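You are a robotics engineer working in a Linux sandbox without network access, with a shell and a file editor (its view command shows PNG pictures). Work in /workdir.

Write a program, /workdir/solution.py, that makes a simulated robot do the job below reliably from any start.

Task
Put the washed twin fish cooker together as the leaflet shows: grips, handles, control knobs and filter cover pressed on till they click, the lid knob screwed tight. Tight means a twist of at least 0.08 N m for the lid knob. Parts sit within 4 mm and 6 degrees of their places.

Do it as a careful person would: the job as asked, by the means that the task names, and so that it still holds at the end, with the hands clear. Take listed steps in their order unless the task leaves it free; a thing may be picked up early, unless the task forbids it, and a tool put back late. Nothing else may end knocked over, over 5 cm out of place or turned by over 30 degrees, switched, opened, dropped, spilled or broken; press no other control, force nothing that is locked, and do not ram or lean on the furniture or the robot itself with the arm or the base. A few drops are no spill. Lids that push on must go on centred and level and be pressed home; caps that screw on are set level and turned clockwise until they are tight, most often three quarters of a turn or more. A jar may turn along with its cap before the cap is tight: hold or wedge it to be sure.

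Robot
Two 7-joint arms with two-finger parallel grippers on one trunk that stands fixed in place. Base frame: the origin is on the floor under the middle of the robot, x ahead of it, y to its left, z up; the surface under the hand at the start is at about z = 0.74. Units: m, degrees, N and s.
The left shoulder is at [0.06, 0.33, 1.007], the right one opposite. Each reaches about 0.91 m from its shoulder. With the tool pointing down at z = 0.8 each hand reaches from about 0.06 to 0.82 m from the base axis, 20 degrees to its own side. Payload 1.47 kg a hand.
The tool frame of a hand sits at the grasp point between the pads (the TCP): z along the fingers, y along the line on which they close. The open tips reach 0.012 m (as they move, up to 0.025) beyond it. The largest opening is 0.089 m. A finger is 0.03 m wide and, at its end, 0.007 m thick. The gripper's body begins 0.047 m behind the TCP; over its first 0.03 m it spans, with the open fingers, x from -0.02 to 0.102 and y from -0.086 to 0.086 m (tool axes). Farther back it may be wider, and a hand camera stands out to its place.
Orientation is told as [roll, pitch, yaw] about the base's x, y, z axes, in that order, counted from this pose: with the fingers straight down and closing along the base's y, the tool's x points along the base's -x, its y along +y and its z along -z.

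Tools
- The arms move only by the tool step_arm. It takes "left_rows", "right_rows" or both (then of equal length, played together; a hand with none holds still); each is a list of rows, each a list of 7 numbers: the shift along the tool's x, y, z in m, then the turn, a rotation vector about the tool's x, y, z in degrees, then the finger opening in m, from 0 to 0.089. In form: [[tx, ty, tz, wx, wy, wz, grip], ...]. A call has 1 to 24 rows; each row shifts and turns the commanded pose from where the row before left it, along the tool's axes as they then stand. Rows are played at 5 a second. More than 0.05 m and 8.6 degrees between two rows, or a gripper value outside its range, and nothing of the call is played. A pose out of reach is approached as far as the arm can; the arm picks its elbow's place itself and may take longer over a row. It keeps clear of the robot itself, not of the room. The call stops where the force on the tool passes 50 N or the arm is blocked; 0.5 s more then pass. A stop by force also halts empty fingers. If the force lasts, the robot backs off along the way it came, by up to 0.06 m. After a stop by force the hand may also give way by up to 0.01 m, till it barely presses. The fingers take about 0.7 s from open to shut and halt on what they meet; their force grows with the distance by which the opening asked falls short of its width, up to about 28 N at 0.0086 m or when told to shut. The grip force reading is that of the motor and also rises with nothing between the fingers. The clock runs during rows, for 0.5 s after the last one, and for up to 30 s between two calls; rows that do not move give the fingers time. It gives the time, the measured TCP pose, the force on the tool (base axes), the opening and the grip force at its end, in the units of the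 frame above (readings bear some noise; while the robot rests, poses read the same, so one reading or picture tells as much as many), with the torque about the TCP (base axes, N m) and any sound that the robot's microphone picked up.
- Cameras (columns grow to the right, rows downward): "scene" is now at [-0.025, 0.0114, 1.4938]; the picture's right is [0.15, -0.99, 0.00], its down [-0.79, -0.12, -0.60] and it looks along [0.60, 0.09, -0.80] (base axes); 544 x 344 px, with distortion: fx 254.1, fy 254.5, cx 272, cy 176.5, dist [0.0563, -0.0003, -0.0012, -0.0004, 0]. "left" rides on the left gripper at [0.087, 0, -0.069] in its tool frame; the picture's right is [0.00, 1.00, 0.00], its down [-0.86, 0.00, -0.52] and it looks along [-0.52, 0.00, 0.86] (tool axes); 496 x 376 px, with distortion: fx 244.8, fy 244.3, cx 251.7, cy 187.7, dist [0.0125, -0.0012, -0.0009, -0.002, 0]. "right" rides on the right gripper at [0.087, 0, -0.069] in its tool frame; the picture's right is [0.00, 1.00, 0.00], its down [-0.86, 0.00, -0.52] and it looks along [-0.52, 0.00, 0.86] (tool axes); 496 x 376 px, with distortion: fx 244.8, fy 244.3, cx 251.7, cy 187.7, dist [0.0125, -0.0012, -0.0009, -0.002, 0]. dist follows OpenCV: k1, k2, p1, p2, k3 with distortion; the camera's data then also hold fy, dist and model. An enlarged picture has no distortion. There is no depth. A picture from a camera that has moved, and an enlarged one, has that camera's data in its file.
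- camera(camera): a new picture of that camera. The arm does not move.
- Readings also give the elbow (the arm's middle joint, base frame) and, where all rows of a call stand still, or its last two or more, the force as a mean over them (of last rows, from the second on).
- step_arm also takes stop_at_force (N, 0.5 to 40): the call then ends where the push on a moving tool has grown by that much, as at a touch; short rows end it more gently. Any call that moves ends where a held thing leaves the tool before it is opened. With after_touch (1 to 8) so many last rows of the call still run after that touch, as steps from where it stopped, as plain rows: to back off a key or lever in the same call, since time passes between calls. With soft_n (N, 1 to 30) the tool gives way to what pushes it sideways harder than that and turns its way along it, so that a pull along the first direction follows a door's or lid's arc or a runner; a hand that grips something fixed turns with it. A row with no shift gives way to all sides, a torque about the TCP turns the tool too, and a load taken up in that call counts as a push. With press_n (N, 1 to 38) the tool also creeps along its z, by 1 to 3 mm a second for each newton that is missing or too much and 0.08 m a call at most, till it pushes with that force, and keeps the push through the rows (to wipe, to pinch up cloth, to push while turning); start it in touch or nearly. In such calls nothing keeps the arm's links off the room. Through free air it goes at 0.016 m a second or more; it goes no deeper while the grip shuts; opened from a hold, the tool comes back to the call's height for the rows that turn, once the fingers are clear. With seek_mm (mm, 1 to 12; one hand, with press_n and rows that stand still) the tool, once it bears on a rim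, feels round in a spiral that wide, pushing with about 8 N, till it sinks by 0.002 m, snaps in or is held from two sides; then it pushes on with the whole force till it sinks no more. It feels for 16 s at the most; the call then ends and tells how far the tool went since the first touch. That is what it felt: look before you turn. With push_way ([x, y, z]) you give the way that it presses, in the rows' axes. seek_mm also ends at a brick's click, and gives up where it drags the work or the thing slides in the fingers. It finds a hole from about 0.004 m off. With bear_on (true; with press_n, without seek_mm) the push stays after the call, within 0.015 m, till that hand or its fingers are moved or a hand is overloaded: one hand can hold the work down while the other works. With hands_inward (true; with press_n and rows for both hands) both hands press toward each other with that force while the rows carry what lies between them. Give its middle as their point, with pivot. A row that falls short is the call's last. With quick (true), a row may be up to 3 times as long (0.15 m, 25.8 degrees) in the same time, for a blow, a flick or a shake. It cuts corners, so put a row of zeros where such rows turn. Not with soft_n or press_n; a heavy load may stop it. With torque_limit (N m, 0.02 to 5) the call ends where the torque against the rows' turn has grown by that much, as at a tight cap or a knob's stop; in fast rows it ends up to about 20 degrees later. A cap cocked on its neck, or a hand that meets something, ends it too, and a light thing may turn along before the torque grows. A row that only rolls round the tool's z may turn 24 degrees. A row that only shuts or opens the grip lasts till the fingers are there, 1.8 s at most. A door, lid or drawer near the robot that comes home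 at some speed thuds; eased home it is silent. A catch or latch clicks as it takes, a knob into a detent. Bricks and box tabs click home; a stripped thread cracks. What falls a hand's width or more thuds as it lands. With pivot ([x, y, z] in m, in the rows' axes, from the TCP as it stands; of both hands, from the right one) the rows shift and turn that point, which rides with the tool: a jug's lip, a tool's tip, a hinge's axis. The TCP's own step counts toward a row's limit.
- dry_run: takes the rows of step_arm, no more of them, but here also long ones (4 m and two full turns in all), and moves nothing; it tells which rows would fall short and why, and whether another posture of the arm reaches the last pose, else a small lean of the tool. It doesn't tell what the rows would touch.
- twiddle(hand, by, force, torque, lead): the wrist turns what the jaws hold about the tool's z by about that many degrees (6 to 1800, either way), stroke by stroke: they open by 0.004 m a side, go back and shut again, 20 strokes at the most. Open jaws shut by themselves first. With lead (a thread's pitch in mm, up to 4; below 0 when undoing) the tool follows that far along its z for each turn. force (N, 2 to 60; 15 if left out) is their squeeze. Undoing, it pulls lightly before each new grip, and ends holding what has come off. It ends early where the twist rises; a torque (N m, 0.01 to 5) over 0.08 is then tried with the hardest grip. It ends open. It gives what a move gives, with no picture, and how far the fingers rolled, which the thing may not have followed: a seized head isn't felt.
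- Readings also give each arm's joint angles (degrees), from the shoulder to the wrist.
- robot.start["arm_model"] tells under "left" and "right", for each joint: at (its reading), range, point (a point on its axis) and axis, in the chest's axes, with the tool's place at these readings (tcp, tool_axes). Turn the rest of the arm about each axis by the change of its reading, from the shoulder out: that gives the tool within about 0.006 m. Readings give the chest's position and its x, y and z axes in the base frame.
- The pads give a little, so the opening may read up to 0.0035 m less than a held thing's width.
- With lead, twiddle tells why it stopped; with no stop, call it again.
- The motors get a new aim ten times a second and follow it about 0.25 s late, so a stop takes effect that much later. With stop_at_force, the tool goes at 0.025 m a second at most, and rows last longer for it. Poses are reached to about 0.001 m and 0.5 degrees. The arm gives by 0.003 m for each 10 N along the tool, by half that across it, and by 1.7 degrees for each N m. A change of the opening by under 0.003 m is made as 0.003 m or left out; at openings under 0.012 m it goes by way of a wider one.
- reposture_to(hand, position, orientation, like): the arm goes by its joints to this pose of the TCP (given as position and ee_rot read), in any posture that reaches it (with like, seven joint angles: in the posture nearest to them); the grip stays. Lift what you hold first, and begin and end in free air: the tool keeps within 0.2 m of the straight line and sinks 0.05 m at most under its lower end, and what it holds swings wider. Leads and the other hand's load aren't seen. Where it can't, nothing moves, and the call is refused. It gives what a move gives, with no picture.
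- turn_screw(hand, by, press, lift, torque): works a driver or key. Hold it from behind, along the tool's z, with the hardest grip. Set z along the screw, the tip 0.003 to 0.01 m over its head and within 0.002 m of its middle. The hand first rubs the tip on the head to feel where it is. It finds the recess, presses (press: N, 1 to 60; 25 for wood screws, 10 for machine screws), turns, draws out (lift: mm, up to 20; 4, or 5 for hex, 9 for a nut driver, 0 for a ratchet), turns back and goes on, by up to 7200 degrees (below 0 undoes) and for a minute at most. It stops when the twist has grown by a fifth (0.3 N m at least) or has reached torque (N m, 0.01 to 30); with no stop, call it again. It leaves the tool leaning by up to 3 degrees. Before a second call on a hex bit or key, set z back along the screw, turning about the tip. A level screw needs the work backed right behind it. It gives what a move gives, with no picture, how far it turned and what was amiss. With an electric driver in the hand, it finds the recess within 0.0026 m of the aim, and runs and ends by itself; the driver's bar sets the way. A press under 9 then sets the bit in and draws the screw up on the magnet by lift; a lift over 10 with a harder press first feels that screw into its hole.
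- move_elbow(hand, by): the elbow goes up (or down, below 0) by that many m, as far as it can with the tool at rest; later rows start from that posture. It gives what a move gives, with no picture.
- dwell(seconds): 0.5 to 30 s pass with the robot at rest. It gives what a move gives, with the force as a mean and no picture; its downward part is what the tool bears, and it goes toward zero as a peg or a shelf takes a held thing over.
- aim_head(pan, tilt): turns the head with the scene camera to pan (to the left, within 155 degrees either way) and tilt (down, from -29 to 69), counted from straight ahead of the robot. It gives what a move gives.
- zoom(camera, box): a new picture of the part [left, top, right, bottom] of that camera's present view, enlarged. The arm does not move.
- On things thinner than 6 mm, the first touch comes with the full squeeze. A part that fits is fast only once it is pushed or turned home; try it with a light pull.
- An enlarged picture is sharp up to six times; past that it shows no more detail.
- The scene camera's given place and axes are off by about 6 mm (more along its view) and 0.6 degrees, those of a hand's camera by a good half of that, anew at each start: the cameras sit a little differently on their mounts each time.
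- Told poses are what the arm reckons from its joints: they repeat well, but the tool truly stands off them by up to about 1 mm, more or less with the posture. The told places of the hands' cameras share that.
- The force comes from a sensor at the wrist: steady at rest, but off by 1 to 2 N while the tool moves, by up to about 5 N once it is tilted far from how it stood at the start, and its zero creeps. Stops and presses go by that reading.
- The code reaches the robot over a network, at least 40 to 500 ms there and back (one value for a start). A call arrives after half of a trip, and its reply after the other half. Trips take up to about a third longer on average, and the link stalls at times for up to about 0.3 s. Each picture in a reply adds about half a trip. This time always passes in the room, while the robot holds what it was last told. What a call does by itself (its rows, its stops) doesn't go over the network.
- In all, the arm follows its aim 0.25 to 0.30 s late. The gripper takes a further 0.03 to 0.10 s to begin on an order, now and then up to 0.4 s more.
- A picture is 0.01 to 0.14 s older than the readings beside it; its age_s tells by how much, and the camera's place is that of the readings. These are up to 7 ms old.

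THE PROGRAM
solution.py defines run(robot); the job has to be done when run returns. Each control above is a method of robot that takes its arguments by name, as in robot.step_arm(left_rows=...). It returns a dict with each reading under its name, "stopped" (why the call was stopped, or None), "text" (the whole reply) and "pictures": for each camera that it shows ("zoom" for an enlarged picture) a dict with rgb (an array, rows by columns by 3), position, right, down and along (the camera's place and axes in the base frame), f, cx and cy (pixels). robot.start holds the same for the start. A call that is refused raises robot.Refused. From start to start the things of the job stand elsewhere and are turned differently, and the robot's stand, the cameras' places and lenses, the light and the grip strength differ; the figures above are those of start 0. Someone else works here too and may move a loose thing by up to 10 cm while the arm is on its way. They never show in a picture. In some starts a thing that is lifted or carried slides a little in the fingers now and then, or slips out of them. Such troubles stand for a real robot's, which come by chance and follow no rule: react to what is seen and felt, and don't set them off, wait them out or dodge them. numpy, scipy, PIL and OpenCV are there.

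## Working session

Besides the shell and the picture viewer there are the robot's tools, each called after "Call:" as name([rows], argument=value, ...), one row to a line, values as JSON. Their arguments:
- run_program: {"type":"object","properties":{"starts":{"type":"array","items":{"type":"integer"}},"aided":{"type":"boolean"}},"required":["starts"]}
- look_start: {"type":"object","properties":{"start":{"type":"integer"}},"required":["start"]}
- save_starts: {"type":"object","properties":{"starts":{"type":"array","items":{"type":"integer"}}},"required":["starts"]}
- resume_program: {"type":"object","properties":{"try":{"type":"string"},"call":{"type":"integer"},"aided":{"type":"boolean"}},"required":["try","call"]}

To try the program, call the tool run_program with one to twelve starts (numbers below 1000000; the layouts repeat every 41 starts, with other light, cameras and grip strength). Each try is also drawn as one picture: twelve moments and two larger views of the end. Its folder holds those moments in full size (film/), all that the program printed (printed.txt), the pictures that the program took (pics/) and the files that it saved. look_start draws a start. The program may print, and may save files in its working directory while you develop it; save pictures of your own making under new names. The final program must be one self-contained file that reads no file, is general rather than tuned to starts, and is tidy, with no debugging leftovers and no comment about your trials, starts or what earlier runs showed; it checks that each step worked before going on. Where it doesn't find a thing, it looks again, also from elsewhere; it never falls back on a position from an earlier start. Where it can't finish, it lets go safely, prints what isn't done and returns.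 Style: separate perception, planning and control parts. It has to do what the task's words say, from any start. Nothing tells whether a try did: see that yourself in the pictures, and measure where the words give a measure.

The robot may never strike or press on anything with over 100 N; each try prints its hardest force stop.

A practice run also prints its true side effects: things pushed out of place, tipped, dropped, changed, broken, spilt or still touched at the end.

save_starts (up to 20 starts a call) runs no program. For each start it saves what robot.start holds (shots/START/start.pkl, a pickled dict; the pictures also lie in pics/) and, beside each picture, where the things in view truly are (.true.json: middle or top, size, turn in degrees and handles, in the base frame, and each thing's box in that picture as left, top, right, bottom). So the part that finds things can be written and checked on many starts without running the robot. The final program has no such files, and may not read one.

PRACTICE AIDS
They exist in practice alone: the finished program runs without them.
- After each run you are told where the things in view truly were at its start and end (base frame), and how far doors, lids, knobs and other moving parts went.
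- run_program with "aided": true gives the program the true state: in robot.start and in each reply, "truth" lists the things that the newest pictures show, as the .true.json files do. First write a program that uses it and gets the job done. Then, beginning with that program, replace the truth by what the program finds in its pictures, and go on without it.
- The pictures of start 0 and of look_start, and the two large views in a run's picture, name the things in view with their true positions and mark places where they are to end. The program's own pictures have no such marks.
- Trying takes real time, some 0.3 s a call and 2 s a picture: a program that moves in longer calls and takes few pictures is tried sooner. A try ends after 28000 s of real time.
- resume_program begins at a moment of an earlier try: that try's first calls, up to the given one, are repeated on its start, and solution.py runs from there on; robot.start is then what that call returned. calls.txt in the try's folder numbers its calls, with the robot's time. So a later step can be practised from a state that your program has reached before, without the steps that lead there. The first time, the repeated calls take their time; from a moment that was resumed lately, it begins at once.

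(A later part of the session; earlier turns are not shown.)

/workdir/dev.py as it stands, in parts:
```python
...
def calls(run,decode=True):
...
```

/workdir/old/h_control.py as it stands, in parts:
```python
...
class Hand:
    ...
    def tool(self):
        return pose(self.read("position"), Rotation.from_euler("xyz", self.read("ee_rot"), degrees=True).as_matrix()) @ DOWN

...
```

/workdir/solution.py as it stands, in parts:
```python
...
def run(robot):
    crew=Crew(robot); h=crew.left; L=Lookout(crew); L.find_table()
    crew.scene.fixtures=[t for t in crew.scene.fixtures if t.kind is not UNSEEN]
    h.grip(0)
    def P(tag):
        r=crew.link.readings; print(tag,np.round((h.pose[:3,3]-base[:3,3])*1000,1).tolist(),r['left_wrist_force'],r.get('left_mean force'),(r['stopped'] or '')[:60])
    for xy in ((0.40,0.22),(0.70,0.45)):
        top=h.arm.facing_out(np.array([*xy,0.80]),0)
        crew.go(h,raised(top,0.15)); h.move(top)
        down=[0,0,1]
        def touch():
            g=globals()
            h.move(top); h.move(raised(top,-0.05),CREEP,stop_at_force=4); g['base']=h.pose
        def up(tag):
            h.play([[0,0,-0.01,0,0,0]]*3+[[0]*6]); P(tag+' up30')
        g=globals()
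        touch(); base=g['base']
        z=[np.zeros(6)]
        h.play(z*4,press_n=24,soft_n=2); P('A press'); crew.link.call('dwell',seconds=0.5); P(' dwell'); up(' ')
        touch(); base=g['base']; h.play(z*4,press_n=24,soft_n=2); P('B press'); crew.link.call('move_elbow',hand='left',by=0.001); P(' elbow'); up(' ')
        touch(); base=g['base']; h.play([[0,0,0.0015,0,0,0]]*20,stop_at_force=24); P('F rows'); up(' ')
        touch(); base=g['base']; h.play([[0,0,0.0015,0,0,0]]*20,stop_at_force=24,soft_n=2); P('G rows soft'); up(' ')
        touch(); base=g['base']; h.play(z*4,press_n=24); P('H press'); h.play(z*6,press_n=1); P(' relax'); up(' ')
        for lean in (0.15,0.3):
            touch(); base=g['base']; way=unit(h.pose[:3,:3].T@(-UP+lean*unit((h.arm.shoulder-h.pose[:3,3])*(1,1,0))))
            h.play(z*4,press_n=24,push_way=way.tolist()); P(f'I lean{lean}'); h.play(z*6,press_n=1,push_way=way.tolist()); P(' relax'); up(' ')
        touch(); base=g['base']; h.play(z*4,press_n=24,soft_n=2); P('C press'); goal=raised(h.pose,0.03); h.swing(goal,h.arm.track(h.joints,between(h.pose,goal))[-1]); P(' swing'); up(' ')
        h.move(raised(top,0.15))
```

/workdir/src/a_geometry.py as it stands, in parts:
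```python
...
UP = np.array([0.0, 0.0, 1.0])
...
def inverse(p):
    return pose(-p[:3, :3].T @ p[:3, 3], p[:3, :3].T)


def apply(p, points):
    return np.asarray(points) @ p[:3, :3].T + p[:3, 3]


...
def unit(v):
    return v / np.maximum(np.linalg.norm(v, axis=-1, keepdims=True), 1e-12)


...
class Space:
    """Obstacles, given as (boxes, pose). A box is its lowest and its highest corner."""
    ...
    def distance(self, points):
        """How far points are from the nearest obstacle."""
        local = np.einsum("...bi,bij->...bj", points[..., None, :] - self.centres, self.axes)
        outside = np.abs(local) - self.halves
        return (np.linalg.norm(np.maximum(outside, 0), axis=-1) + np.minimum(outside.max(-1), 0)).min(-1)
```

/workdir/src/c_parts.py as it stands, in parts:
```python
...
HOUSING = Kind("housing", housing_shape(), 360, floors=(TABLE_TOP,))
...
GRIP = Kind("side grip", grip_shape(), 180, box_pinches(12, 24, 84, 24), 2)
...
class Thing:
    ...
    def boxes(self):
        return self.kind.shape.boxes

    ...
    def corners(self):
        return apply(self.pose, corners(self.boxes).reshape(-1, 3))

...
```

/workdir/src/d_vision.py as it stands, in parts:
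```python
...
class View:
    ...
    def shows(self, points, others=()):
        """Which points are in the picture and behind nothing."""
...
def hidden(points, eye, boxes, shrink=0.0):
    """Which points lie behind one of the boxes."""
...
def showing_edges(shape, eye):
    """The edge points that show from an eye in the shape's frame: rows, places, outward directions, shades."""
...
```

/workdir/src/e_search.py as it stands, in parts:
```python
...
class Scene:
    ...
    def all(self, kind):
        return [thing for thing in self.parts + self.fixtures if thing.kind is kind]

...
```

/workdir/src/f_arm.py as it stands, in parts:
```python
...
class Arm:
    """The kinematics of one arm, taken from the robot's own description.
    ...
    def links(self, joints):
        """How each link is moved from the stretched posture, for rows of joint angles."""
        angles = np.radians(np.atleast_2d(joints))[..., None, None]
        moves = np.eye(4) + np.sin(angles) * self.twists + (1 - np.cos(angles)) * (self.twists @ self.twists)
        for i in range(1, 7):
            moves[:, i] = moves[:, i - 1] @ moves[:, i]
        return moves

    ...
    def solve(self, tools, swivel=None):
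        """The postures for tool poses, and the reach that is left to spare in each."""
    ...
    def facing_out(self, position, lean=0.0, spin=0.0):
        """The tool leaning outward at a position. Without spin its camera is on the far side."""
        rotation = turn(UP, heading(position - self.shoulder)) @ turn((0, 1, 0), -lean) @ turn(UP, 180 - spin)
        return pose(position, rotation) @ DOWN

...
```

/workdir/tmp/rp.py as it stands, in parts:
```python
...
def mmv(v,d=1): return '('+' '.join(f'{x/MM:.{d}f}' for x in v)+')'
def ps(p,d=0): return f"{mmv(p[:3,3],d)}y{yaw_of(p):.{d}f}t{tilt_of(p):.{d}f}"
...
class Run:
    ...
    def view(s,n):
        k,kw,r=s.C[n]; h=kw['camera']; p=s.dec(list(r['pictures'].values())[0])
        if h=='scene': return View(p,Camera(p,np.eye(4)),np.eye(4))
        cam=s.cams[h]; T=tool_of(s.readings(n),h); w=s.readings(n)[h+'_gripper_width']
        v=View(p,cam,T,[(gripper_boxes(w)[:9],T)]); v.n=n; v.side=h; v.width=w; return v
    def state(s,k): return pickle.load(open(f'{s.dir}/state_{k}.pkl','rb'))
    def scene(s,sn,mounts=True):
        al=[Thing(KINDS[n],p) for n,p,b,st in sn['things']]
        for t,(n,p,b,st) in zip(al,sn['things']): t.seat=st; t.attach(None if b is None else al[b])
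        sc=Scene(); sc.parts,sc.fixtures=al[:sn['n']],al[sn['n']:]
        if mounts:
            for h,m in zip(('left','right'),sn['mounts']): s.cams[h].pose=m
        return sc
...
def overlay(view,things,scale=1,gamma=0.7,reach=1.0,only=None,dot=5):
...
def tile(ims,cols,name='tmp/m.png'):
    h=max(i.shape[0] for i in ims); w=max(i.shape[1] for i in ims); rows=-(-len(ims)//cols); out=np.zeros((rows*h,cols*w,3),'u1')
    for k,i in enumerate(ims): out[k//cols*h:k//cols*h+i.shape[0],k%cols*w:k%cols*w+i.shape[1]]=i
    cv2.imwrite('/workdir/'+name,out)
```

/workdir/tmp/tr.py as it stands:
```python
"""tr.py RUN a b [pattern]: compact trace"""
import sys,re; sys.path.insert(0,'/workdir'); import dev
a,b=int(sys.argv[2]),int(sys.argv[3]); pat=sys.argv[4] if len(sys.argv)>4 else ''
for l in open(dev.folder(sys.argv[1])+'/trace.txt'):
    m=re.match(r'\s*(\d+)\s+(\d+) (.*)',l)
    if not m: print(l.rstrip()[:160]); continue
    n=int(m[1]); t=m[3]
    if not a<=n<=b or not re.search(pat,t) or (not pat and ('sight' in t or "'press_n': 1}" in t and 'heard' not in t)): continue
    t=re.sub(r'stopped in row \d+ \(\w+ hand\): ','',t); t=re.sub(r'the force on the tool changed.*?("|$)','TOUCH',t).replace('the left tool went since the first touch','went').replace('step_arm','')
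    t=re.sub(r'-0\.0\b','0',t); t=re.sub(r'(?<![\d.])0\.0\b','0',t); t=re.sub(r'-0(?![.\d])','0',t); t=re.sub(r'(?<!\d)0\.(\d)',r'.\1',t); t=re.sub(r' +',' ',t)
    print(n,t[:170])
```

```bash
cd /workdir; cat > tmp/free.py <<'E'
from rp import *
R=Run('024_start4'); S=R.scene(R.state(0))
sp=Space([(t.boxes,t.pose) for t in S.parts+S.fixtures if t.corners[:,2].max()>0.752])
for t in S.parts: print(t.kind.name,ps(t.pose))
for x in np.arange(0.3,0.8,0.05):
    print(f'{x:.2f}',' '.join(f'{sp.distance(np.array([[x,y,0.77]]))[0]*1000:4.0f}' for y in np.arange(0.0,0.9,0.05)))
E
cd tmp; python free.py; cat ../runs/025_start4/printed.txt | head -20
```

```text
housing (501 220 739)y-15t0
pot (522 863 748)y162t0
heater (507 588 748)y-82t0
lid (486 -55 748)y-0t0
guard (491 -368 748)y164t0
basket (289 -249 748)y0t0
basket (288 -30 748)y0t0
handle (718 -13 748)y0t0
handle (663 -13 748)y0t0
filter cover (663 -282 748)y92t0
side grip (311 504 748)y132t0
side grip (314 588 748)y97t0
drip cup (281 633 748)y99t0
charcoal filter (691 -200 748)y0t0
grease filter (690 -130 748)y-0t0
red knob (238 902 748)y-41t0
white knob (313 835 748)y-141t0
lid knob (705 -372 748)y-1t0
0.30   20   15   65   62   65   73   82  108   68   21   -2   24    2    0   48   72   23    8
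0.35   17   18   55   15   22   35   48   61   82   55   18   18   -2   37   56   72   38   27
0.40   11   11   43    1   17   10   -0   13   56   41   11   10   10   10   42   54    6   -0
0.45    8   11   31   13   17   17   17   13   37   46    9    9   11   14   35   38    6   19
0.50    8   23   18   17   17   17   17  -23   19   52   10   16   13   10   29   23   19   19
0.55   11   12    5   17   17   17    5  -17   31   62   28   20   15   11   37    8   19   19
0.60   11   12    9    1   13   17    4    4   44   81   32  -18  -22  -15   31   -0   15   19
0.65    6    5   53   44   31   18   19   53   69   88   41   21   28   35   48   44   29   13
0.70    9    8   53   80   49   38   46   86  112  111   78   71   77   84   92   92   76   61
0.75   22   22   39   38   60   78   80  108  149  147  125  120  127  134  141  139  124  108
Traceback (most recent call last):
  File "solution.py", line 2315, in run
    crew.go(h,raised(top,0.15)); h.move(top)
                                 ~~~~~~^^^^^
  File "solution.py", line 1818, in move
    if self.follow([goal], pace, **options):
       ~~~~~~~~~~~^^^^^^^^^^^^^^^^^^^^^^^^^
  File "solution.py", line 1809, in follow
    if self.play([np.r_[move[:3], np.degrees(move[3:])] for move in moves] + [np.zeros(6)], **options):
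       ~~~~~~~~~^^^^^^^^^^^^^^^^^^^^^^^^^^^^^^^^^^^^^^^^^^^^^^^^^^^^^^^^^^^^^^^^^^^^^^^^^^^^^^^^^^^^^^
  File "solution.py", line 1792, in play
    raise Setback(f"the {self.side} hand was {stopped}")
<run_path>.Setback: the left hand was stopped in row 18 (left hand): the force on the tool passed its limit at 51 N (the readings are from after the stop); the commanded pose is now the measured one
```

```bash
cd /workdir; sed -i 's/for xy in ((0.40,0.22),(0.70,0.45)):/for xy in ((0.70,0.42),(0.30,0.35)):/; s/crew.go(h,raised(top,0.15)); h.move(top)$/crew.go(h,raised(top,0.22)); h.move(top,STEADY,stop_at_force=6)/; s/        h.move(raised(top,0.15))/        h.move(raised(top,0.22),STEADY)/' solution.py; tail -22 solution.py | head -8; cp solution.py tmp/press_exp.py
```

```text
    for xy in ((0.70,0.42),(0.30,0.35)):
        top=h.arm.facing_out(np.array([*xy,0.80]),0)
        crew.go(h,raised(top,0.22)); h.move(top,STEADY,stop_at_force=6)
        down=[0,0,1]
        def touch():
            g=globals()
            h.move(top); h.move(raised(top,-0.05),CREEP,stop_at_force=4); g['base']=h.pose
        def up(tag):
```

Call:
run_program(starts=[4])

```text
start 4: the program crashed; ended at 201 s after 92 calls; force stops 1, the hardest at 50 N; side effects: none; picture: runs/026_start4/film.png
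truly, at the start (base frame, m): fish cooker housing middle [0.513, 0.244, 0.802], turned -15.0 degrees; enamel oil pot middle [0.522, 0.864, 0.798], turned -18.0 degrees; heater unit middle [0.509, 0.589, 0.817], turned -82.0 degrees; element guard middle [0.491, -0.369, 0.778], turned -16.0 degrees; small fry basket middle [0.289, -0.048, 0.795], turned 0.0 degrees; small fry basket middle [0.289, -0.268, 0.795], turned 0.0 degrees; drip cup middle [0.281, 0.633, 0.768], turned -80.0 degrees; fish cooker lid middle [0.486, -0.055, 0.763], turned 0.0 degrees; grease filter middle [0.69, -0.13, 0.752], turned 0.0 degrees; charcoal filter middle [0.69, -0.2, 0.752], turned 0.0 degrees; red heat knob middle [0.238, 0.902, 0.756], turned -42.0 degrees; white timer knob middle [0.312, 0.835, 0.756], turned -142.0 degrees; basket handle middle [0.663, -0.013, 0.757], turned 0.0 degrees; side grip middle [0.314, 0.588, 0.76], turned -82.0 degrees; basket handle middle [0.717, -0.013, 0.757], turned 0.0 degrees; side grip middle [0.311, 0.504, 0.76], turned -48.0 degrees
truly, at the end (base frame, m): fish cooker housing middle [0.513, 0.244, 0.802], turned -15.0 degrees; enamel oil pot middle [0.522, 0.864, 0.798], turned -18.0 degrees; heater unit middle [0.509, 0.589, 0.817], turned -82.0 degrees; element guard middle [0.491, -0.369, 0.778], turned -16.0 degrees; small fry basket middle [0.289, -0.048, 0.795], turned 0.0 degrees; small fry basket middle [0.289, -0.268, 0.795], turned 0.0 degrees; drip cup middle [0.281, 0.633, 0.768], turned -80.0 degrees; fish cooker lid middle [0.486, -0.055, 0.763], turned 0.0 degrees; grease filter middle [0.69, -0.13, 0.752], turned 0.0 degrees; charcoal filter middle [0.69, -0.2, 0.752], turned 0.0 degrees; red heat knob middle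 [0.238, 0.902, 0.756], turned -42.0 degrees; white timer knob middle [0.312, 0.835, 0.756], turned -142.0 degrees; basket handle middle [0.663, -0.013, 0.757], turned 0.0 degrees; side grip middle [0.314, 0.588, 0.76], turned -82.0 degrees; basket handle middle [0.717, -0.013, 0.757], turned 0.0 degrees; side grip middle [0.311, 0.504, 0.76], turned -48.0 degrees
.2] None 
H press [0.3, 0.0, -0.1] [-13.5, -1.8, 24.5] [-9.59, -1.4, 17.59] 
 relax [-1.0, -0.2, 0.1] [-0.1, -0.2, 0.4] [-1.42, -0.33, 4.35] 
  up30 [-0.9, -0.3, 29.7] [-0.1, -0.1, 0.1] None 
I lean0.15 [0.0, 0.2, 0.0] [-8.7, -0.9, 24.9] [-6.07, -0.75, 17.06] 
 relax [-0.9, 0.3, -0.1] [-0.3, -0.1, 1.0] [-0.64, -0.22, 5.59] 
  up30 [-0.6, 0.2, 30.1] [-0.1, -0.1, -0.1] None 
I lean0.3 [-0.4, -0.1, -0.1] [-1.4, 0.2, 21.8] [-1.79, 0.01, 15.04] 
 relax [-0.3, -0.1, -0.2] [-0.1, 0.0, 2.6] [0.34, 0.21, 6.64] 
  up30 [-0.2, -0.2, 29.6] [0.0, 0.2, 0.5] None 
C press [0.6, 0.1, 0.1] [-6.1, -0.6, 21.6] [-7.12, -0.88, 16.66] 
 swing [-1.1, 0.1, 27.8] [-0.4, 0.0, -0.8] None 
  up30 [0.5, -0.2, 60.4] [0.1, 0.0, 0.2] None 
A press [0.1, 0.0, -0.2] [-1.0, -1.7, 17.8] [-5.19, -1.18, 19.33] 
 dwell [0.1, 0.0, -0.2] [-1.1, -1.9, 17.6] [-1.08, -1.84, 17.65] 
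  up30 [-4.1, 0.3, 22.7] [0.0, -0.1, 0.2] None 
B press [0.4, 0.0, -0.3] [-1.3, -1.8, 18.4] [-4.34, -0.47, 19.05] 
 elbow [0.4, 0.0, -0.3] [-1.0, -1.8, 17.6] None 
  up30 [-3.5, 0.2, 22.0] [0.2, -0.1, 0.0] None 
F rows [0.0, 0.0, 0.0] [0.4, 0.0, 0.6] None stopped in row 6 (left hand): the force on the tool changed 
  up30 [-0.6, -0.1, 29.5] [0.1, 0.0, 0.1] None 
Traceback (most recent call last):
  File "solution.py", line 2328, in run
    touch(); base=g['base']; h.play([[0,0,0.0015,0,0,0]]*20,stop_at_force=24,soft_n=2); P('G rows soft'); up(' ')
    ~~~~~^^
  File "solution.py", line 2319, in touch
    h.move(top); h.move(raised(top,-0.05),CREEP,stop_at_force=4); g['base']=h.pose
                 ~~~~~~^^^^^^^^^^^^^^^^^^^^^^^^^^^^^^^^^^^^^^^^^
  File "solution.py", line 1818, in move
    if self.follow([goal], pace, **options):
       ~~~~~~~~~~~^^^^^^^^^^^^^^^^^^^^^^^^^
  File "solution.py", line 1809, in follow
    if self.play([np.r_[move[:3], np.degrees(move[3:])] for move in moves] + [np.zeros(6)], **options):
       ~~~~~~~~~^^^^^^^^^^^^^^^^^^^^^^^^^^^^^^^^^^^^^^^^^^^^^^^^^^^^^^^^^^^^^^^^^^^^^^^^^^^^^^^^^^^^^^
  File "solution.py", line 1792, in play
    raise Setback(f"the {self.side} hand was {stopped}")
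<run_path>.Setback: the left hand was stopped in row 7 (left hand): the force on the tool passed its limit at 50 N (the readings are from after the stop); the commanded pose is now the measured one
```

```bash
cd /workdir; cat runs/026_start4/printed.txt | head -40 | cut -c1-170; tail -12 runs/026_start4/calls.txt | cut -c1-200
```

```text
A press [0.2, 0.0, -0.2] [-5.9, -0.6, 21.2] [-6.8, -0.82, 16.14] 
 dwell [0.2, 0.0, -0.2] [-6.0, -0.6, 21.2] [-5.94, -0.55, 21.21] 
  up30 [-3.9, -0.6, 13.4] [0.1, -0.1, 0.0] None 
B press [0.7, 0.2, -0.1] [-6.7, -0.9, 21.6] [-7.2, -0.96, 16.54] 
 elbow [0.7, 0.2, -0.1] [-6.6, -0.8, 21.5] None 
  up30 [-3.4, -0.4, 13.8] [0.2, -0.1, 0.1] None 
F rows [-0.1, 0.0, 0.0] [-1.4, -0.1, 2.9] None stopped in row 12 (left hand): the force on the tool changed
  up30 [-0.9, -0.4, 29.4] [0.0, -0.1, 0.1] None 
G rows soft [1.7, 0.2, 1.0] [-0.6, -0.1, 2.2] None stopped in row 16 (left hand): the force on the tool changed
  up30 [3.7, 0.6, 30.5] [0.0, -0.1, 0.2] None 
H press [0.3, 0.0, -0.1] [-13.5, -1.8, 24.5] [-9.59, -1.4, 17.59] 
 relax [-1.0, -0.2, 0.1] [-0.1, -0.2, 0.4] [-1.42, -0.33, 4.35] 
  up30 [-0.9, -0.3, 29.7] [-0.1, -0.1, 0.1] None 
I lean0.15 [0.0, 0.2, 0.0] [-8.7, -0.9, 24.9] [-6.07, -0.75, 17.06] 
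 relax [-0.9, 0.3, -0.1] [-0.3, -0.1, 1.0] [-0.64, -0.22, 5.59] 
  up30 [-0.6, 0.2, 30.1] [-0.1, -0.1, -0.1] None 
I lean0.3 [-0.4, -0.1, -0.1] [-1.4, 0.2, 21.8] [-1.79, 0.01, 15.04] 
 relax [-0.3, -0.1, -0.2] [-0.1, 0.0, 2.6] [0.34, 0.21, 6.64] 
  up30 [-0.2, -0.2, 29.6] [0.0, 0.2, 0.5] None 
C press [0.6, 0.1, 0.1] [-6.1, -0.6, 21.6] [-7.12, -0.88, 16.66] 
 swing [-1.1, 0.1, 27.8] [-0.4, 0.0, -0.8] None 
  up30 [0.5, -0.2, 60.4] [0.1, 0.0, 0.2] None 
A press [0.1, 0.0, -0.2] [-1.0, -1.7, 17.8] [-5.19, -1.18, 19.33] 
 dwell [0.1, 0.0, -0.2] [-1.1, -1.9, 17.6] [-1.08, -1.84, 17.65] 
  up30 [-4.1, 0.3, 22.7] [0.0, -0.1, 0.2] None 
B press [0.4, 0.0, -0.3] [-1.3, -1.8, 18.4] [-4.34, -0.47, 19.05] 
 elbow [0.4, 0.0, -0.3] [-1.0, -1.8, 17.6] None 
  up30 [-3.5, 0.2, 22.0] [0.2, -0.1, 0.0] None 
F rows [0.0, 0.0, 0.0] [0.4, 0.0, 0.6] None stopped in row 6 (left hand): the force on the tool changed 
  up30 [-0.6, -0.1, 29.5] [0.1, 0.0, 0.1] None 
Traceback (most recent call last):
  File "solution.py", line 2328, in run
    touch(); base=g['base']; h.play([[0,0,0.0015,0,0,0]]*20,stop_at_force=24,soft_n=2); P('G rows soft'); up(' ')
    ~~~~~^^
  File "solution.py", line 2319, in touch
    h.move(top); h.move(raised(top,-0.05),CREEP,stop_at_force=4); g['base']=h.pose
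81 178.3 s step_arm
82 179.6 s step_arm
83 180.9 s step_arm
84 184.6 s step_arm
85 187.0 s step_arm
86 189.1 s step_arm
87 190.8 s step_arm
88 192.1 s step_arm
89 193.4 s step_arm
90 194.7 s step_arm
91 198.4 s step_arm
92 200.7 s step_arm
```

View /workdir/runs/026_start4/film.png

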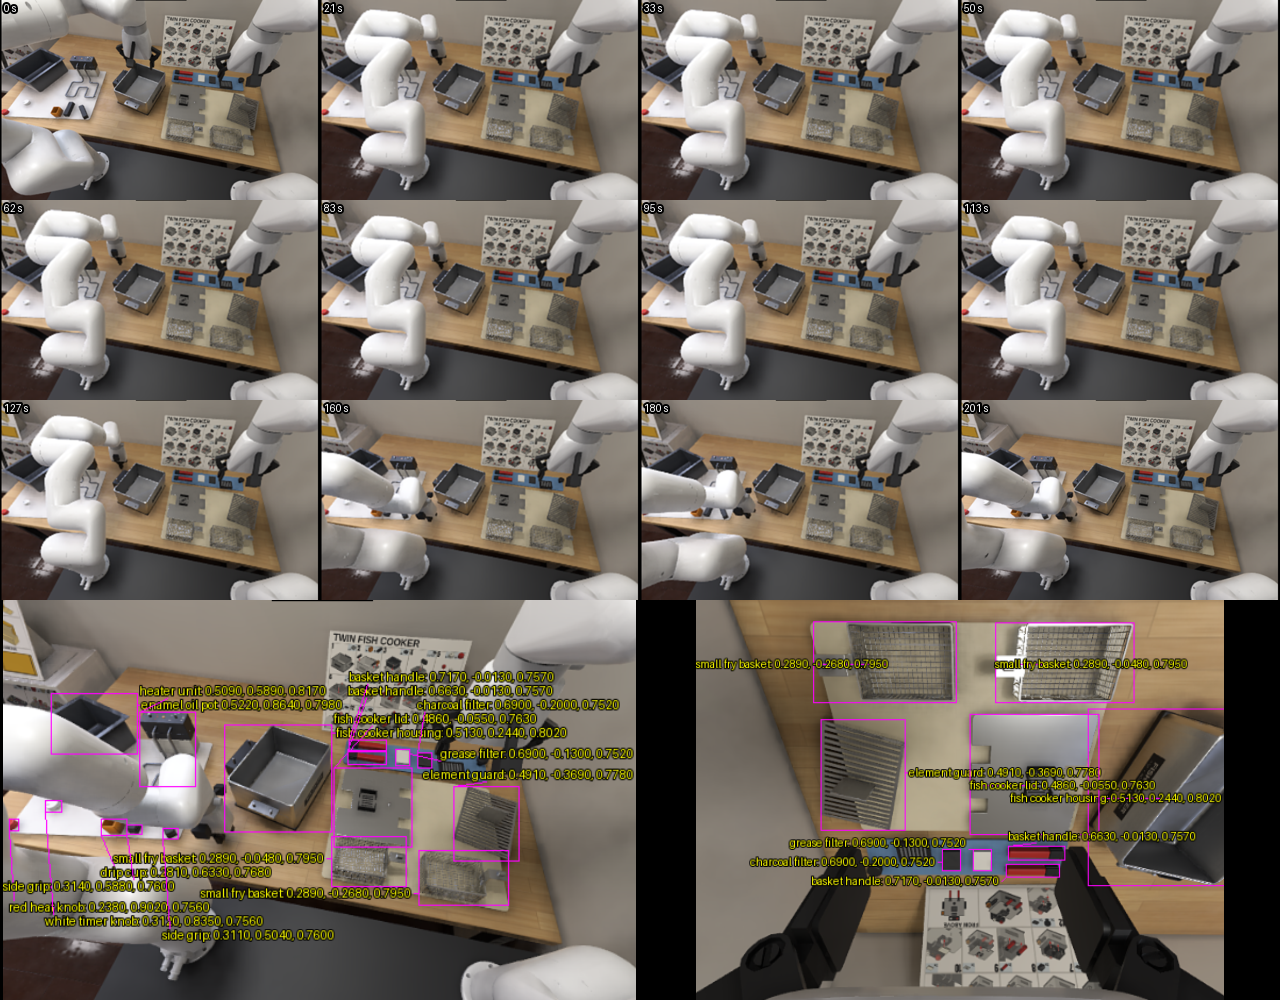

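```bash
cd /workdir; ls runs/026_start4 runs/026_start4/*/ | head -40; tail -24 runs/026_start4/calls.txt | tr '\n' ';'
```

```text
runs/026_start4:
calls.txt
film
film.png
pics
printed.txt
solution.py

runs/026_start4/film/:
00_0s.png
01_21s.png
02_33s.png
03_50s.png
04_62s.png
05_83s.png
06_95s.png
07_113s.png
08_127s.png
09_160s.png
10_180s.png
11_201s.png

runs/026_start4/pics/:
000_left.json
000_left.png
000_right.json
000_right.png
000_scene.json
000_scene.png
69 156.3 s step_arm;70 158.7 s step_arm;71 160.3 s step_arm;72 161.7 s dwell;73 163.4 s step_arm;74 164.9 s step_arm;75 166.2 s step_arm;76 169.9 s step_arm;77 172.2 s step_arm;78 173.9 s step_arm;79 175.1 s move_elbow;80 176.8 s step_arm;81 178.3 s step_arm;82 179.6 s step_arm;83 180.9 s step_arm;84 184.6 s step_arm;85 187.0 s step_arm;86 189.1 s step_arm;87 190.8 s step_arm;88 192.1 s step_arm;89 193.4 s step_arm;90 194.7 s step_arm;91 198.4 s step_arm;92 200.7 s step_arm;
```

```bash
cd /workdir; sed -n 1,110p src/f_arm.py
```

```text
# ======================================================================================
# Planning: postures, routes and grasps
# ======================================================================================


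class Setback(Exception):
    """Something did not go as planned."""


def signed_angle(a, b, axis):
    return np.degrees(np.arctan2(dot(np.cross(a, b), axis), dot(a, b)))[..., 0]


class Arm:
    """The kinematics of one arm, taken from the robot's own description.

    The swivels are how far its elbow may be swung to the left from straight up, the best first.
    """

    BALL = 0.057

    def __init__(self, start, side, swivels):
        self.swivels = swivels
        description = start["arm_model"][side]
        chest = pose(start["chest position"], np.array(start["chest axes"]).T)
        self.limits = np.array(description["range"], float) + (8, -8)
        self.limits[3] += (-8, 0)
        points = apply(chest, description["point"])
        axes = unit(np.array(description["axis"]) @ chest[:3, :3].T)
        undo = np.eye(4)
        for i, reading in enumerate(description["at"]):
            points[i], axes[i] = apply(undo, points[i]), undo[:3, :3] @ axes[i]
            undo = about(points[i], turn(axes[i], -reading)) @ undo
        self.points, self.axes, self.shoulder = points, axes, points[0]
        self.twists = np.zeros((7, 4, 4))
        self.twists[:, :3, :3], self.twists[:, :3, 3] = np.cross(np.eye(3), axes[:, None]), np.cross(points, axes)
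        self.stretched = undo @ chest @ pose(description["tcp"], np.array(description["tool_axes"]).T)
        self.sense = np.sign(axes[:, 1] + axes[:, 2])
        self.upper, self.fore = (points[3] - points[0])[::2], (points[4] - points[3])[::2]
        self.hand = (self.stretched[:3, 3] - points[4])[::2]
        inward = -np.sign(self.shoulder[1])
        halts = [self.facing_out(self.shoulder + (ahead, inward * aside, 0.12), 25)
                 for ahead, aside in ((0.42, 0.1), (0.38, 0.28), (0.55, 0.2))]
        self.vias = [np.array([0, 0, 0, 100, 0, 70, 0]), *self.solve(halts)[0]]

    def links(self, joints):
        """How each link is moved from the stretched posture, for rows of joint angles."""
        angles = np.radians(np.atleast_2d(joints))[..., None, None]
        moves = np.eye(4) + np.sin(angles) * self.twists + (1 - np.cos(angles)) * (self.twists @ self.twists)
        for i in range(1, 7):
            moves[:, i] = moves[:, i - 1] @ moves[:, i]
        return moves

    def tools(self, joints):
        return self.links(joints)[:, 6] @ self.stretched

    def balls(self, joints):
        """The middles of balls that cover the elbow, the forearm and the wrist."""
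        elbow, wrist, across = self.points[3], self.points[4], self.axes[3]
        marks = [(3, elbow + share * (wrist - elbow) + side * width * across)
                 for share, width in ((0, 0.08), (0, 0), (0.25, 0.04), (0.5, 0.01)) for side in (-1, 1)]
        marks += [(4, wrist + side * 0.05 * across - back * UP) for side in (-1, 1) for back in (0, 0.08)]
        marks += [(5, self.points[6] - 0.07 * UP)]
        moves = self.links(joints)
        return np.stack([moves[:, link, :3] @ np.r_[point, 1] for link, point in marks], 1)

    def allows(self, joints):
        return ((joints > self.limits[:, 0]) & (joints < self.limits[:, 1])).all(-1)

    def track(self, joints, tools):
        """The postures that the arm passes through when rows take it along the poses: it moves its joints least."""
        result = []
        for goal in tools:
            for _ in range(2):
                moves = self.links(joints)[0]
                tool = moves[6] @ self.stretched
                axes = (moves[:, :3, :3] @ self.axes[..., None])[..., 0]
                points = (moves[:, :3, :3] @ self.points[..., None])[..., 0] + moves[:, :3, 3]
                jacobian = np.c_[np.cross(axes, tool[:3, 3] - points), axes].T
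                step = jacobian.T @ np.linalg.solve(jacobian @ jacobian.T + 1e-5 * np.eye(6), difference(goal, tool))
                joints = joints + np.degrees(step)
            result.append(joints)
        return np.array(result)

    def solve(self, tools, swivel=None):
        """The postures for tool poses, and the reach that is left to spare in each."""
        swivel = np.radians(self.swivels[0] if swivel is None else swivel)
        tools = np.reshape(tools, (-1, 4, 4))
        forward = tools[:, :3, 2]
        heel = tools[:, :3, 3] - self.hand[1] * forward
        upper, fore = np.linalg.norm(self.upper), np.linalg.norm(self.fore)
        pitch_axis = unit(np.cross(heel - self.shoulder, forward))
        for _ in range(8):
            wrists = heel - self.hand[0] * np.cross(pitch_axis, forward)
            span = np.linalg.norm(wrists - self.shoulder, axis=1, keepdims=True)
            line = (wrists - self.shoulder) / span
            level = unit(np.cross(UP, line))
            lift = np.cos(swivel) * np.cross(line, level) + np.sin(swivel) * level
            hinge = np.cross(lift, line)
            cosine = np.clip((upper ** 2 + span ** 2 - fore ** 2) / (2 * upper * span), -1, 1)
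            elbows = self.shoulder + upper * (cosine * line + np.sqrt(1 - cosine ** 2) * lift)
            upper_axis = self._roll_axis(unit(elbows - self.shoulder), hinge, self.upper)
            fore_axis = self._roll_axis(unit(wrists - elbows), hinge, self.fore)
            pitch_axis = unit(np.cross(fore_axis, forward) + 0.15 * pitch_axis)
        shoulder_axis = unit(np.cross(UP, upper_axis) + 1e-6 * hinge)
        shoulder_axis *= np.sign(dot(shoulder_axis, hinge))
        joints = np.stack([signed_angle(np.array([0, 1.0, 0]), shoulder_axis, UP),
                           signed_angle(UP, upper_axis, shoulder_axis),
```

```bash
cd /workdir; cat > tmp/stiff.py <<'E'
from rp import *
st=dev.calls('024_start4',False)[0][2]; a=Arm(st,'left',(0,))
def jac(q):
    moves=a.links(q)[0]; tool=moves[6]@a.stretched
    axes=(moves[:,:3,:3]@a.axes[...,None])[...,0]; pts=(moves[:,:3,:3]@a.points[...,None])[...,0]+moves[:,:3,3]
    return np.c_[np.cross(axes,tool[:3,3]+0.024*tool[:3,2]-pts),axes].T
for name,k in (('uniform',[1]*7),('xarm',[1500,1500,1000,1000,1000,800,800]),('franka',[4500,4500,3500,3500,2000,2000,2000]),('kin',[2000,2000,2000,2000,500,500,500]),('soft wrist',[600,600,600,600,60,60,60])):
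  print(name)
  for p in ((0.70,0.42,0.765),(0.30,0.35,0.765),(0.4,0.2,0.87),(0.5,0.2,0.87),(0.6,0.2,0.87),(0.7,0.2,0.87),(0.76,0.2,0.87)):
    T=a.facing_out(np.array(p),0); q=a.solve(T)[0][0]; J=jac(q); C=(J/np.array(k))@J.T; C=C[:3,:3]
    rad=unit((np.array(p)-a.shoulder)*(1,1,0)); d=C@(-UP)
    out=[]
    for lean in (0,0.15,0.3):
        F=np.linalg.solve(C,-UP-lean*rad); out.append(round(F@rad/-F[2],2))
    print('  ',p,'null lean',round(-d@rad/-d[2],2),out,'cz',round(C[2,2]/np.linalg.norm(np.diag(C)),2),round(C[2,2]*1e3,3))
E
cd tmp; python stiff.py
```

```text
uniform
   (0.7, 0.42, 0.765) null lean 0.62 [np.float64(1.11), np.float64(1.01), np.float64(0.86)] cz 0.54 578.083
   (0.3, 0.35, 0.765) null lean 1.72 [np.float64(0.52), np.float64(0.51), np.float64(0.51)] cz 0.28 137.949
   (0.4, 0.2, 0.87) null lean 0.9 [np.float64(0.81), np.float64(0.77), np.float64(0.71)] cz 0.57 277.388
   (0.5, 0.2, 0.87) null lean 0.73 [np.float64(0.88), np.float64(0.81), np.float64(0.71)] cz 0.55 360.317
   (0.6, 0.2, 0.87) null lean 0.58 [np.float64(1.02), np.float64(0.89), np.float64(0.71)] cz 0.55 472.175
   (0.7, 0.2, 0.87) null lean 0.44 [np.float64(1.24), np.float64(1.01), np.float64(0.64)] cz 0.59 608.291
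   (0.76, 0.2, 0.87) null lean 0.34 [np.float64(1.51), np.float64(1.1), np.float64(0.36)] cz 0.66 694.61
xarm
   (0.7, 0.42, 0.765) null lean 0.7 [np.float64(0.97), np.float64(0.89), np.float64(0.77)] cz 0.5 0.44
   (0.3, 0.35, 0.765) null lean 1.84 [np.float64(0.49), np.float64(0.48), np.float64(0.48)] cz 0.25 0.12
   (0.4, 0.2, 0.87) null lean 1.0 [np.float64(0.74), np.float64(0.71), np.float64(0.67)] cz 0.53 0.235
   (0.5, 0.2, 0.87) null lean 0.84 [np.float64(0.79), np.float64(0.74), np.float64(0.67)] cz 0.51 0.292
   (0.6, 0.2, 0.87) null lean 0.67 [np.float64(0.89), np.float64(0.8), np.float64(0.68)] cz 0.51 0.371
   (0.7, 0.2, 0.87) null lean 0.51 [np.float64(1.06), np.float64(0.89), np.float64(0.64)] cz 0.55 0.468
   (0.76, 0.2, 0.87) null lean 0.39 [np.float64(1.22), np.float64(0.92), np.float64(0.45)] cz 0.64 0.527
franka
   (0.7, 0.42, 0.765) null lean 0.69 [np.float64(0.93), np.float64(0.84), np.float64(0.72)] cz 0.5 0.14
   (0.3, 0.35, 0.765) null lean 1.85 [np.float64(0.48), np.float64(0.47), np.float64(0.47)] cz 0.25 0.037
   (0.4, 0.2, 0.87) null lean 1.0 [np.float64(0.7), np.float64(0.67), np.float64(0.63)] cz 0.51 0.072
   (0.5, 0.2, 0.87) null lean 0.83 [np.float64(0.75), np.float64(0.7), np.float64(0.62)] cz 0.5 0.091
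   (0.6, 0.2, 0.87) null lean 0.66 [np.float64(0.85), np.float64(0.75), np.float64(0.62)] cz 0.51 0.117
   (0.7, 0.2, 0.87) null lean 0.51 [np.float64(0.98), np.float64(0.81), np.float64(0.57)] cz 0.54 0.148
   (0.76, 0.2, 0.87) null lean 0.39 [np.float64(1.1), np.float64(0.81), np.float64(0.38)] cz 0.62 0.168
kin
   (0.7, 0.42, 0.765) null lean 0.71 [np.float64(0.78), np.float64(0.69), np.float64(0.58)] cz 0.49 0.298
   (0.3, 0.35, 0.765) null lean 1.93 [np.float64(0.44), np.float64(0.44), np.float64(0.43)] cz 0.22 0.078
   (0.4, 0.2, 0.87) null lean 1.06 [np.float64(0.59), np.float64(0.55), np.float64(0.51)] cz 0.44 0.147
   (0.5, 0.2, 0.87) null lean 0.86 [np.float64(0.63), np.float64(0.57), np.float64(0.5)] cz 0.46 0.189
   (0.6, 0.2, 0.87) null lean 0.69 [np.float64(0.69), np.float64(0.6), np.float64(0.49)] cz 0.48 0.245
   (0.7, 0.2, 0.87) null lean 0.53 [np.float64(0.76), np.float64(0.61), np.float64(0.43)] cz 0.51 0.313
   (0.76, 0.2, 0.87) null lean 0.42 [np.float64(0.8), np.float64(0.58), np.float64(0.3)] cz 0.56 0.356
soft wrist
   (0.7, 0.42, 0.765) null lean 0.86 [np.float64(0.55), np.float64(0.5), np.float64(0.43)] cz 0.4 1.05
   (0.3, 0.35, 0.765) null lean 2.23 [np.float64(0.38), np.float64(0.37), np.float64(0.37)] cz 0.17 0.317
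   (0.4, 0.2, 0.87) null lean 1.32 [np.float64(0.45), np.float64(0.43), np.float64(0.4)] cz 0.31 0.549
   (0.5, 0.2, 0.87) null lean 1.09 [np.float64(0.47), np.float64(0.43), np.float64(0.4)] cz 0.34 0.687
   (0.6, 0.2, 0.87) null lean 0.88 [np.float64(0.49), np.float64(0.44), np.float64(0.38)] cz 0.37 0.874
   (0.7, 0.2, 0.87) null lean 0.69 [np.float64(0.52), np.float64(0.44), np.float64(0.35)] cz 0.4 1.101
   (0.76, 0.2, 0.87) null lean 0.57 [np.float64(0.52), np.float64(0.41), np.float64(0.29)] cz 0.42 1.245
```

```bash
cd /workdir; python tmp/tr.py 024_start0 60 160 'STEP|gauge|landed|SETB' | head -40
```

```text
62  gauge housing .61 (.1 -.1 .7)[-.1 .2 0]ERR(1 0 0)y0t0/0
65  gauge housing .50 (.2 .6 0)[0 0 -.2]ERR(1 0 0)y0t0/0
69  landed True (.4 -.4 0)[0 0 .2]
69  landed True (.4 -.4 0)[0 0 .2]
74  gauge housing .50 (.1 .2 0)[0 0 0]ERR(1 1 0)y0t0/0
74  gauge drip cup .64 (-.4 2.0 0)[0 0 -.1]ERR(1 3 -1)y0t0/0 seat (-2.0 -.1 0)[0 0 -.1]
74 STEP 1 side grip real 161s
89  gauge housing .62 (-1.8 -1.8 0)[0 0 -.5]ERR(-1 -2 0)y0t0/0
94  gauge housing .53 (-1.2 1.9 0)[0 0 -.3]ERR(-2 0 0)y-1t0/0
98  gauge housing .60 (-.2 .2 0)[0 0 -.1]ERR(-2 0 1)y-1t0/0
102  gauge housing .59 (.1 .2 0)[0 0 -.1]ERR(-2 0 0)y-1t0/0
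104  landed False (0 .4 13.2)[.1 .1 .1]
106  landed True (2.4 .3 2.6)[0 .3 -.1]
113  gauge housing .63 (.4 -.2 0)[0 0 1.7]ERR(0 0 0)y0t0/0
113  gauge side grip .00 (0 0 0)[0 0 0]ERR(-1 0 0)y1t0/0 seat (0 0 0)[0 0 0]
113 STEP 2 side grip real 236s
119 SETBACK the side grip isn't where it was
123  gauge housing .73 (0 .3 0)[0 0 -.2]ERR(0 0 0)y0t0/0
143  gauge housing .47 (0 .4 0)[0 0 0]ERR(0 1 1)y0t0/0
146  gauge housing .61 (.1 .2 0)[0 0 -.1]ERR(0 1 0)y0t0/0
147  landed True (.6 .6 1.3)[0 .3 .2]
147  landed True (.6 .6 1.3)[0 .3 .2]
154  gauge housing .56 (.2 .6 0)[0 0 -.3]ERR(2 1 1)y0t0/0
154  gauge side grip .00 (4.0 .6 0)[0 0 0]ERR(6 3 0)y0t0/0 seat (0 4.0 0)[0 0 0]
154 STEP 3 pot real 297s
```

```bash
cd /workdir; cat > tmp/g1.py <<'E'
from rp import *
R=Run('024_start0'); ims=[]
for n in (89,94,102,113,123,154):
    l=[l for l in R.looks if any(v[0]==n for v in l[2])][-1]; S=R.scene(l[3]); v=R.view(n)
    H=S.all(HOUSING)[0]
    print(n,v.whole,round(v.f),mmv(apply(inverse(H.pose),v.eye),0))
    if n in (113,154):
        for g in S.all(GRIP):
            if g.base is H:
                rows,pts,_,_=showing_edges(g.kind.shape,apply(inverse(g.pose),v.eye)); P=apply(g.pose,pts)
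                print(len(P),v.shows(P).sum(),[ (int(hidden(apply(inverse(H.pose),P),apply(inverse(H.pose),v.eye),H.boxes[i:i+1]).sum())) for i in range(len(H.boxes))])
    ims.append(overlay(v,S.parts,1.3,only=[H]+[g for g in S.all(GRIP) if g.base is H],dot=7))
tile(ims,3)
E
cd tmp; python g1.py
```

```text
89 True 245 (-54 -16 227)
94 True 245 (-52 -18 197)
102 True 245 (-53 -19 197)
113 True 245 (-51 -20 219)
63 63 [63, 0, 0, 0, 0, 0, 0, 0, 0, 0, 0, 0, 0, 0, 0, 0, 0, 0, 0, 0, 0, 0, 0, 0, 0, 0, 0, 0, 0, 0, 0]
123 True 245 (1 1 420)
154 True 245 (54 -24 218)
110 0 [68, 0, 0, 0, 0, 0, 0, 0, 0, 0, 0, 0, 0, 0, 0, 0, 0, 0, 0, 0, 0, 0, 0, 0, 0, 0, 0, 0, 0, 0, 0]
70 70 [0, 62, 0, 0, 0, 0, 0, 0, 0, 0, 0, 0, 0, 0, 0, 0, 0, 0, 0, 0, 0, 0, 0, 0, 0, 0, 0, 0, 0, 0, 0]
```

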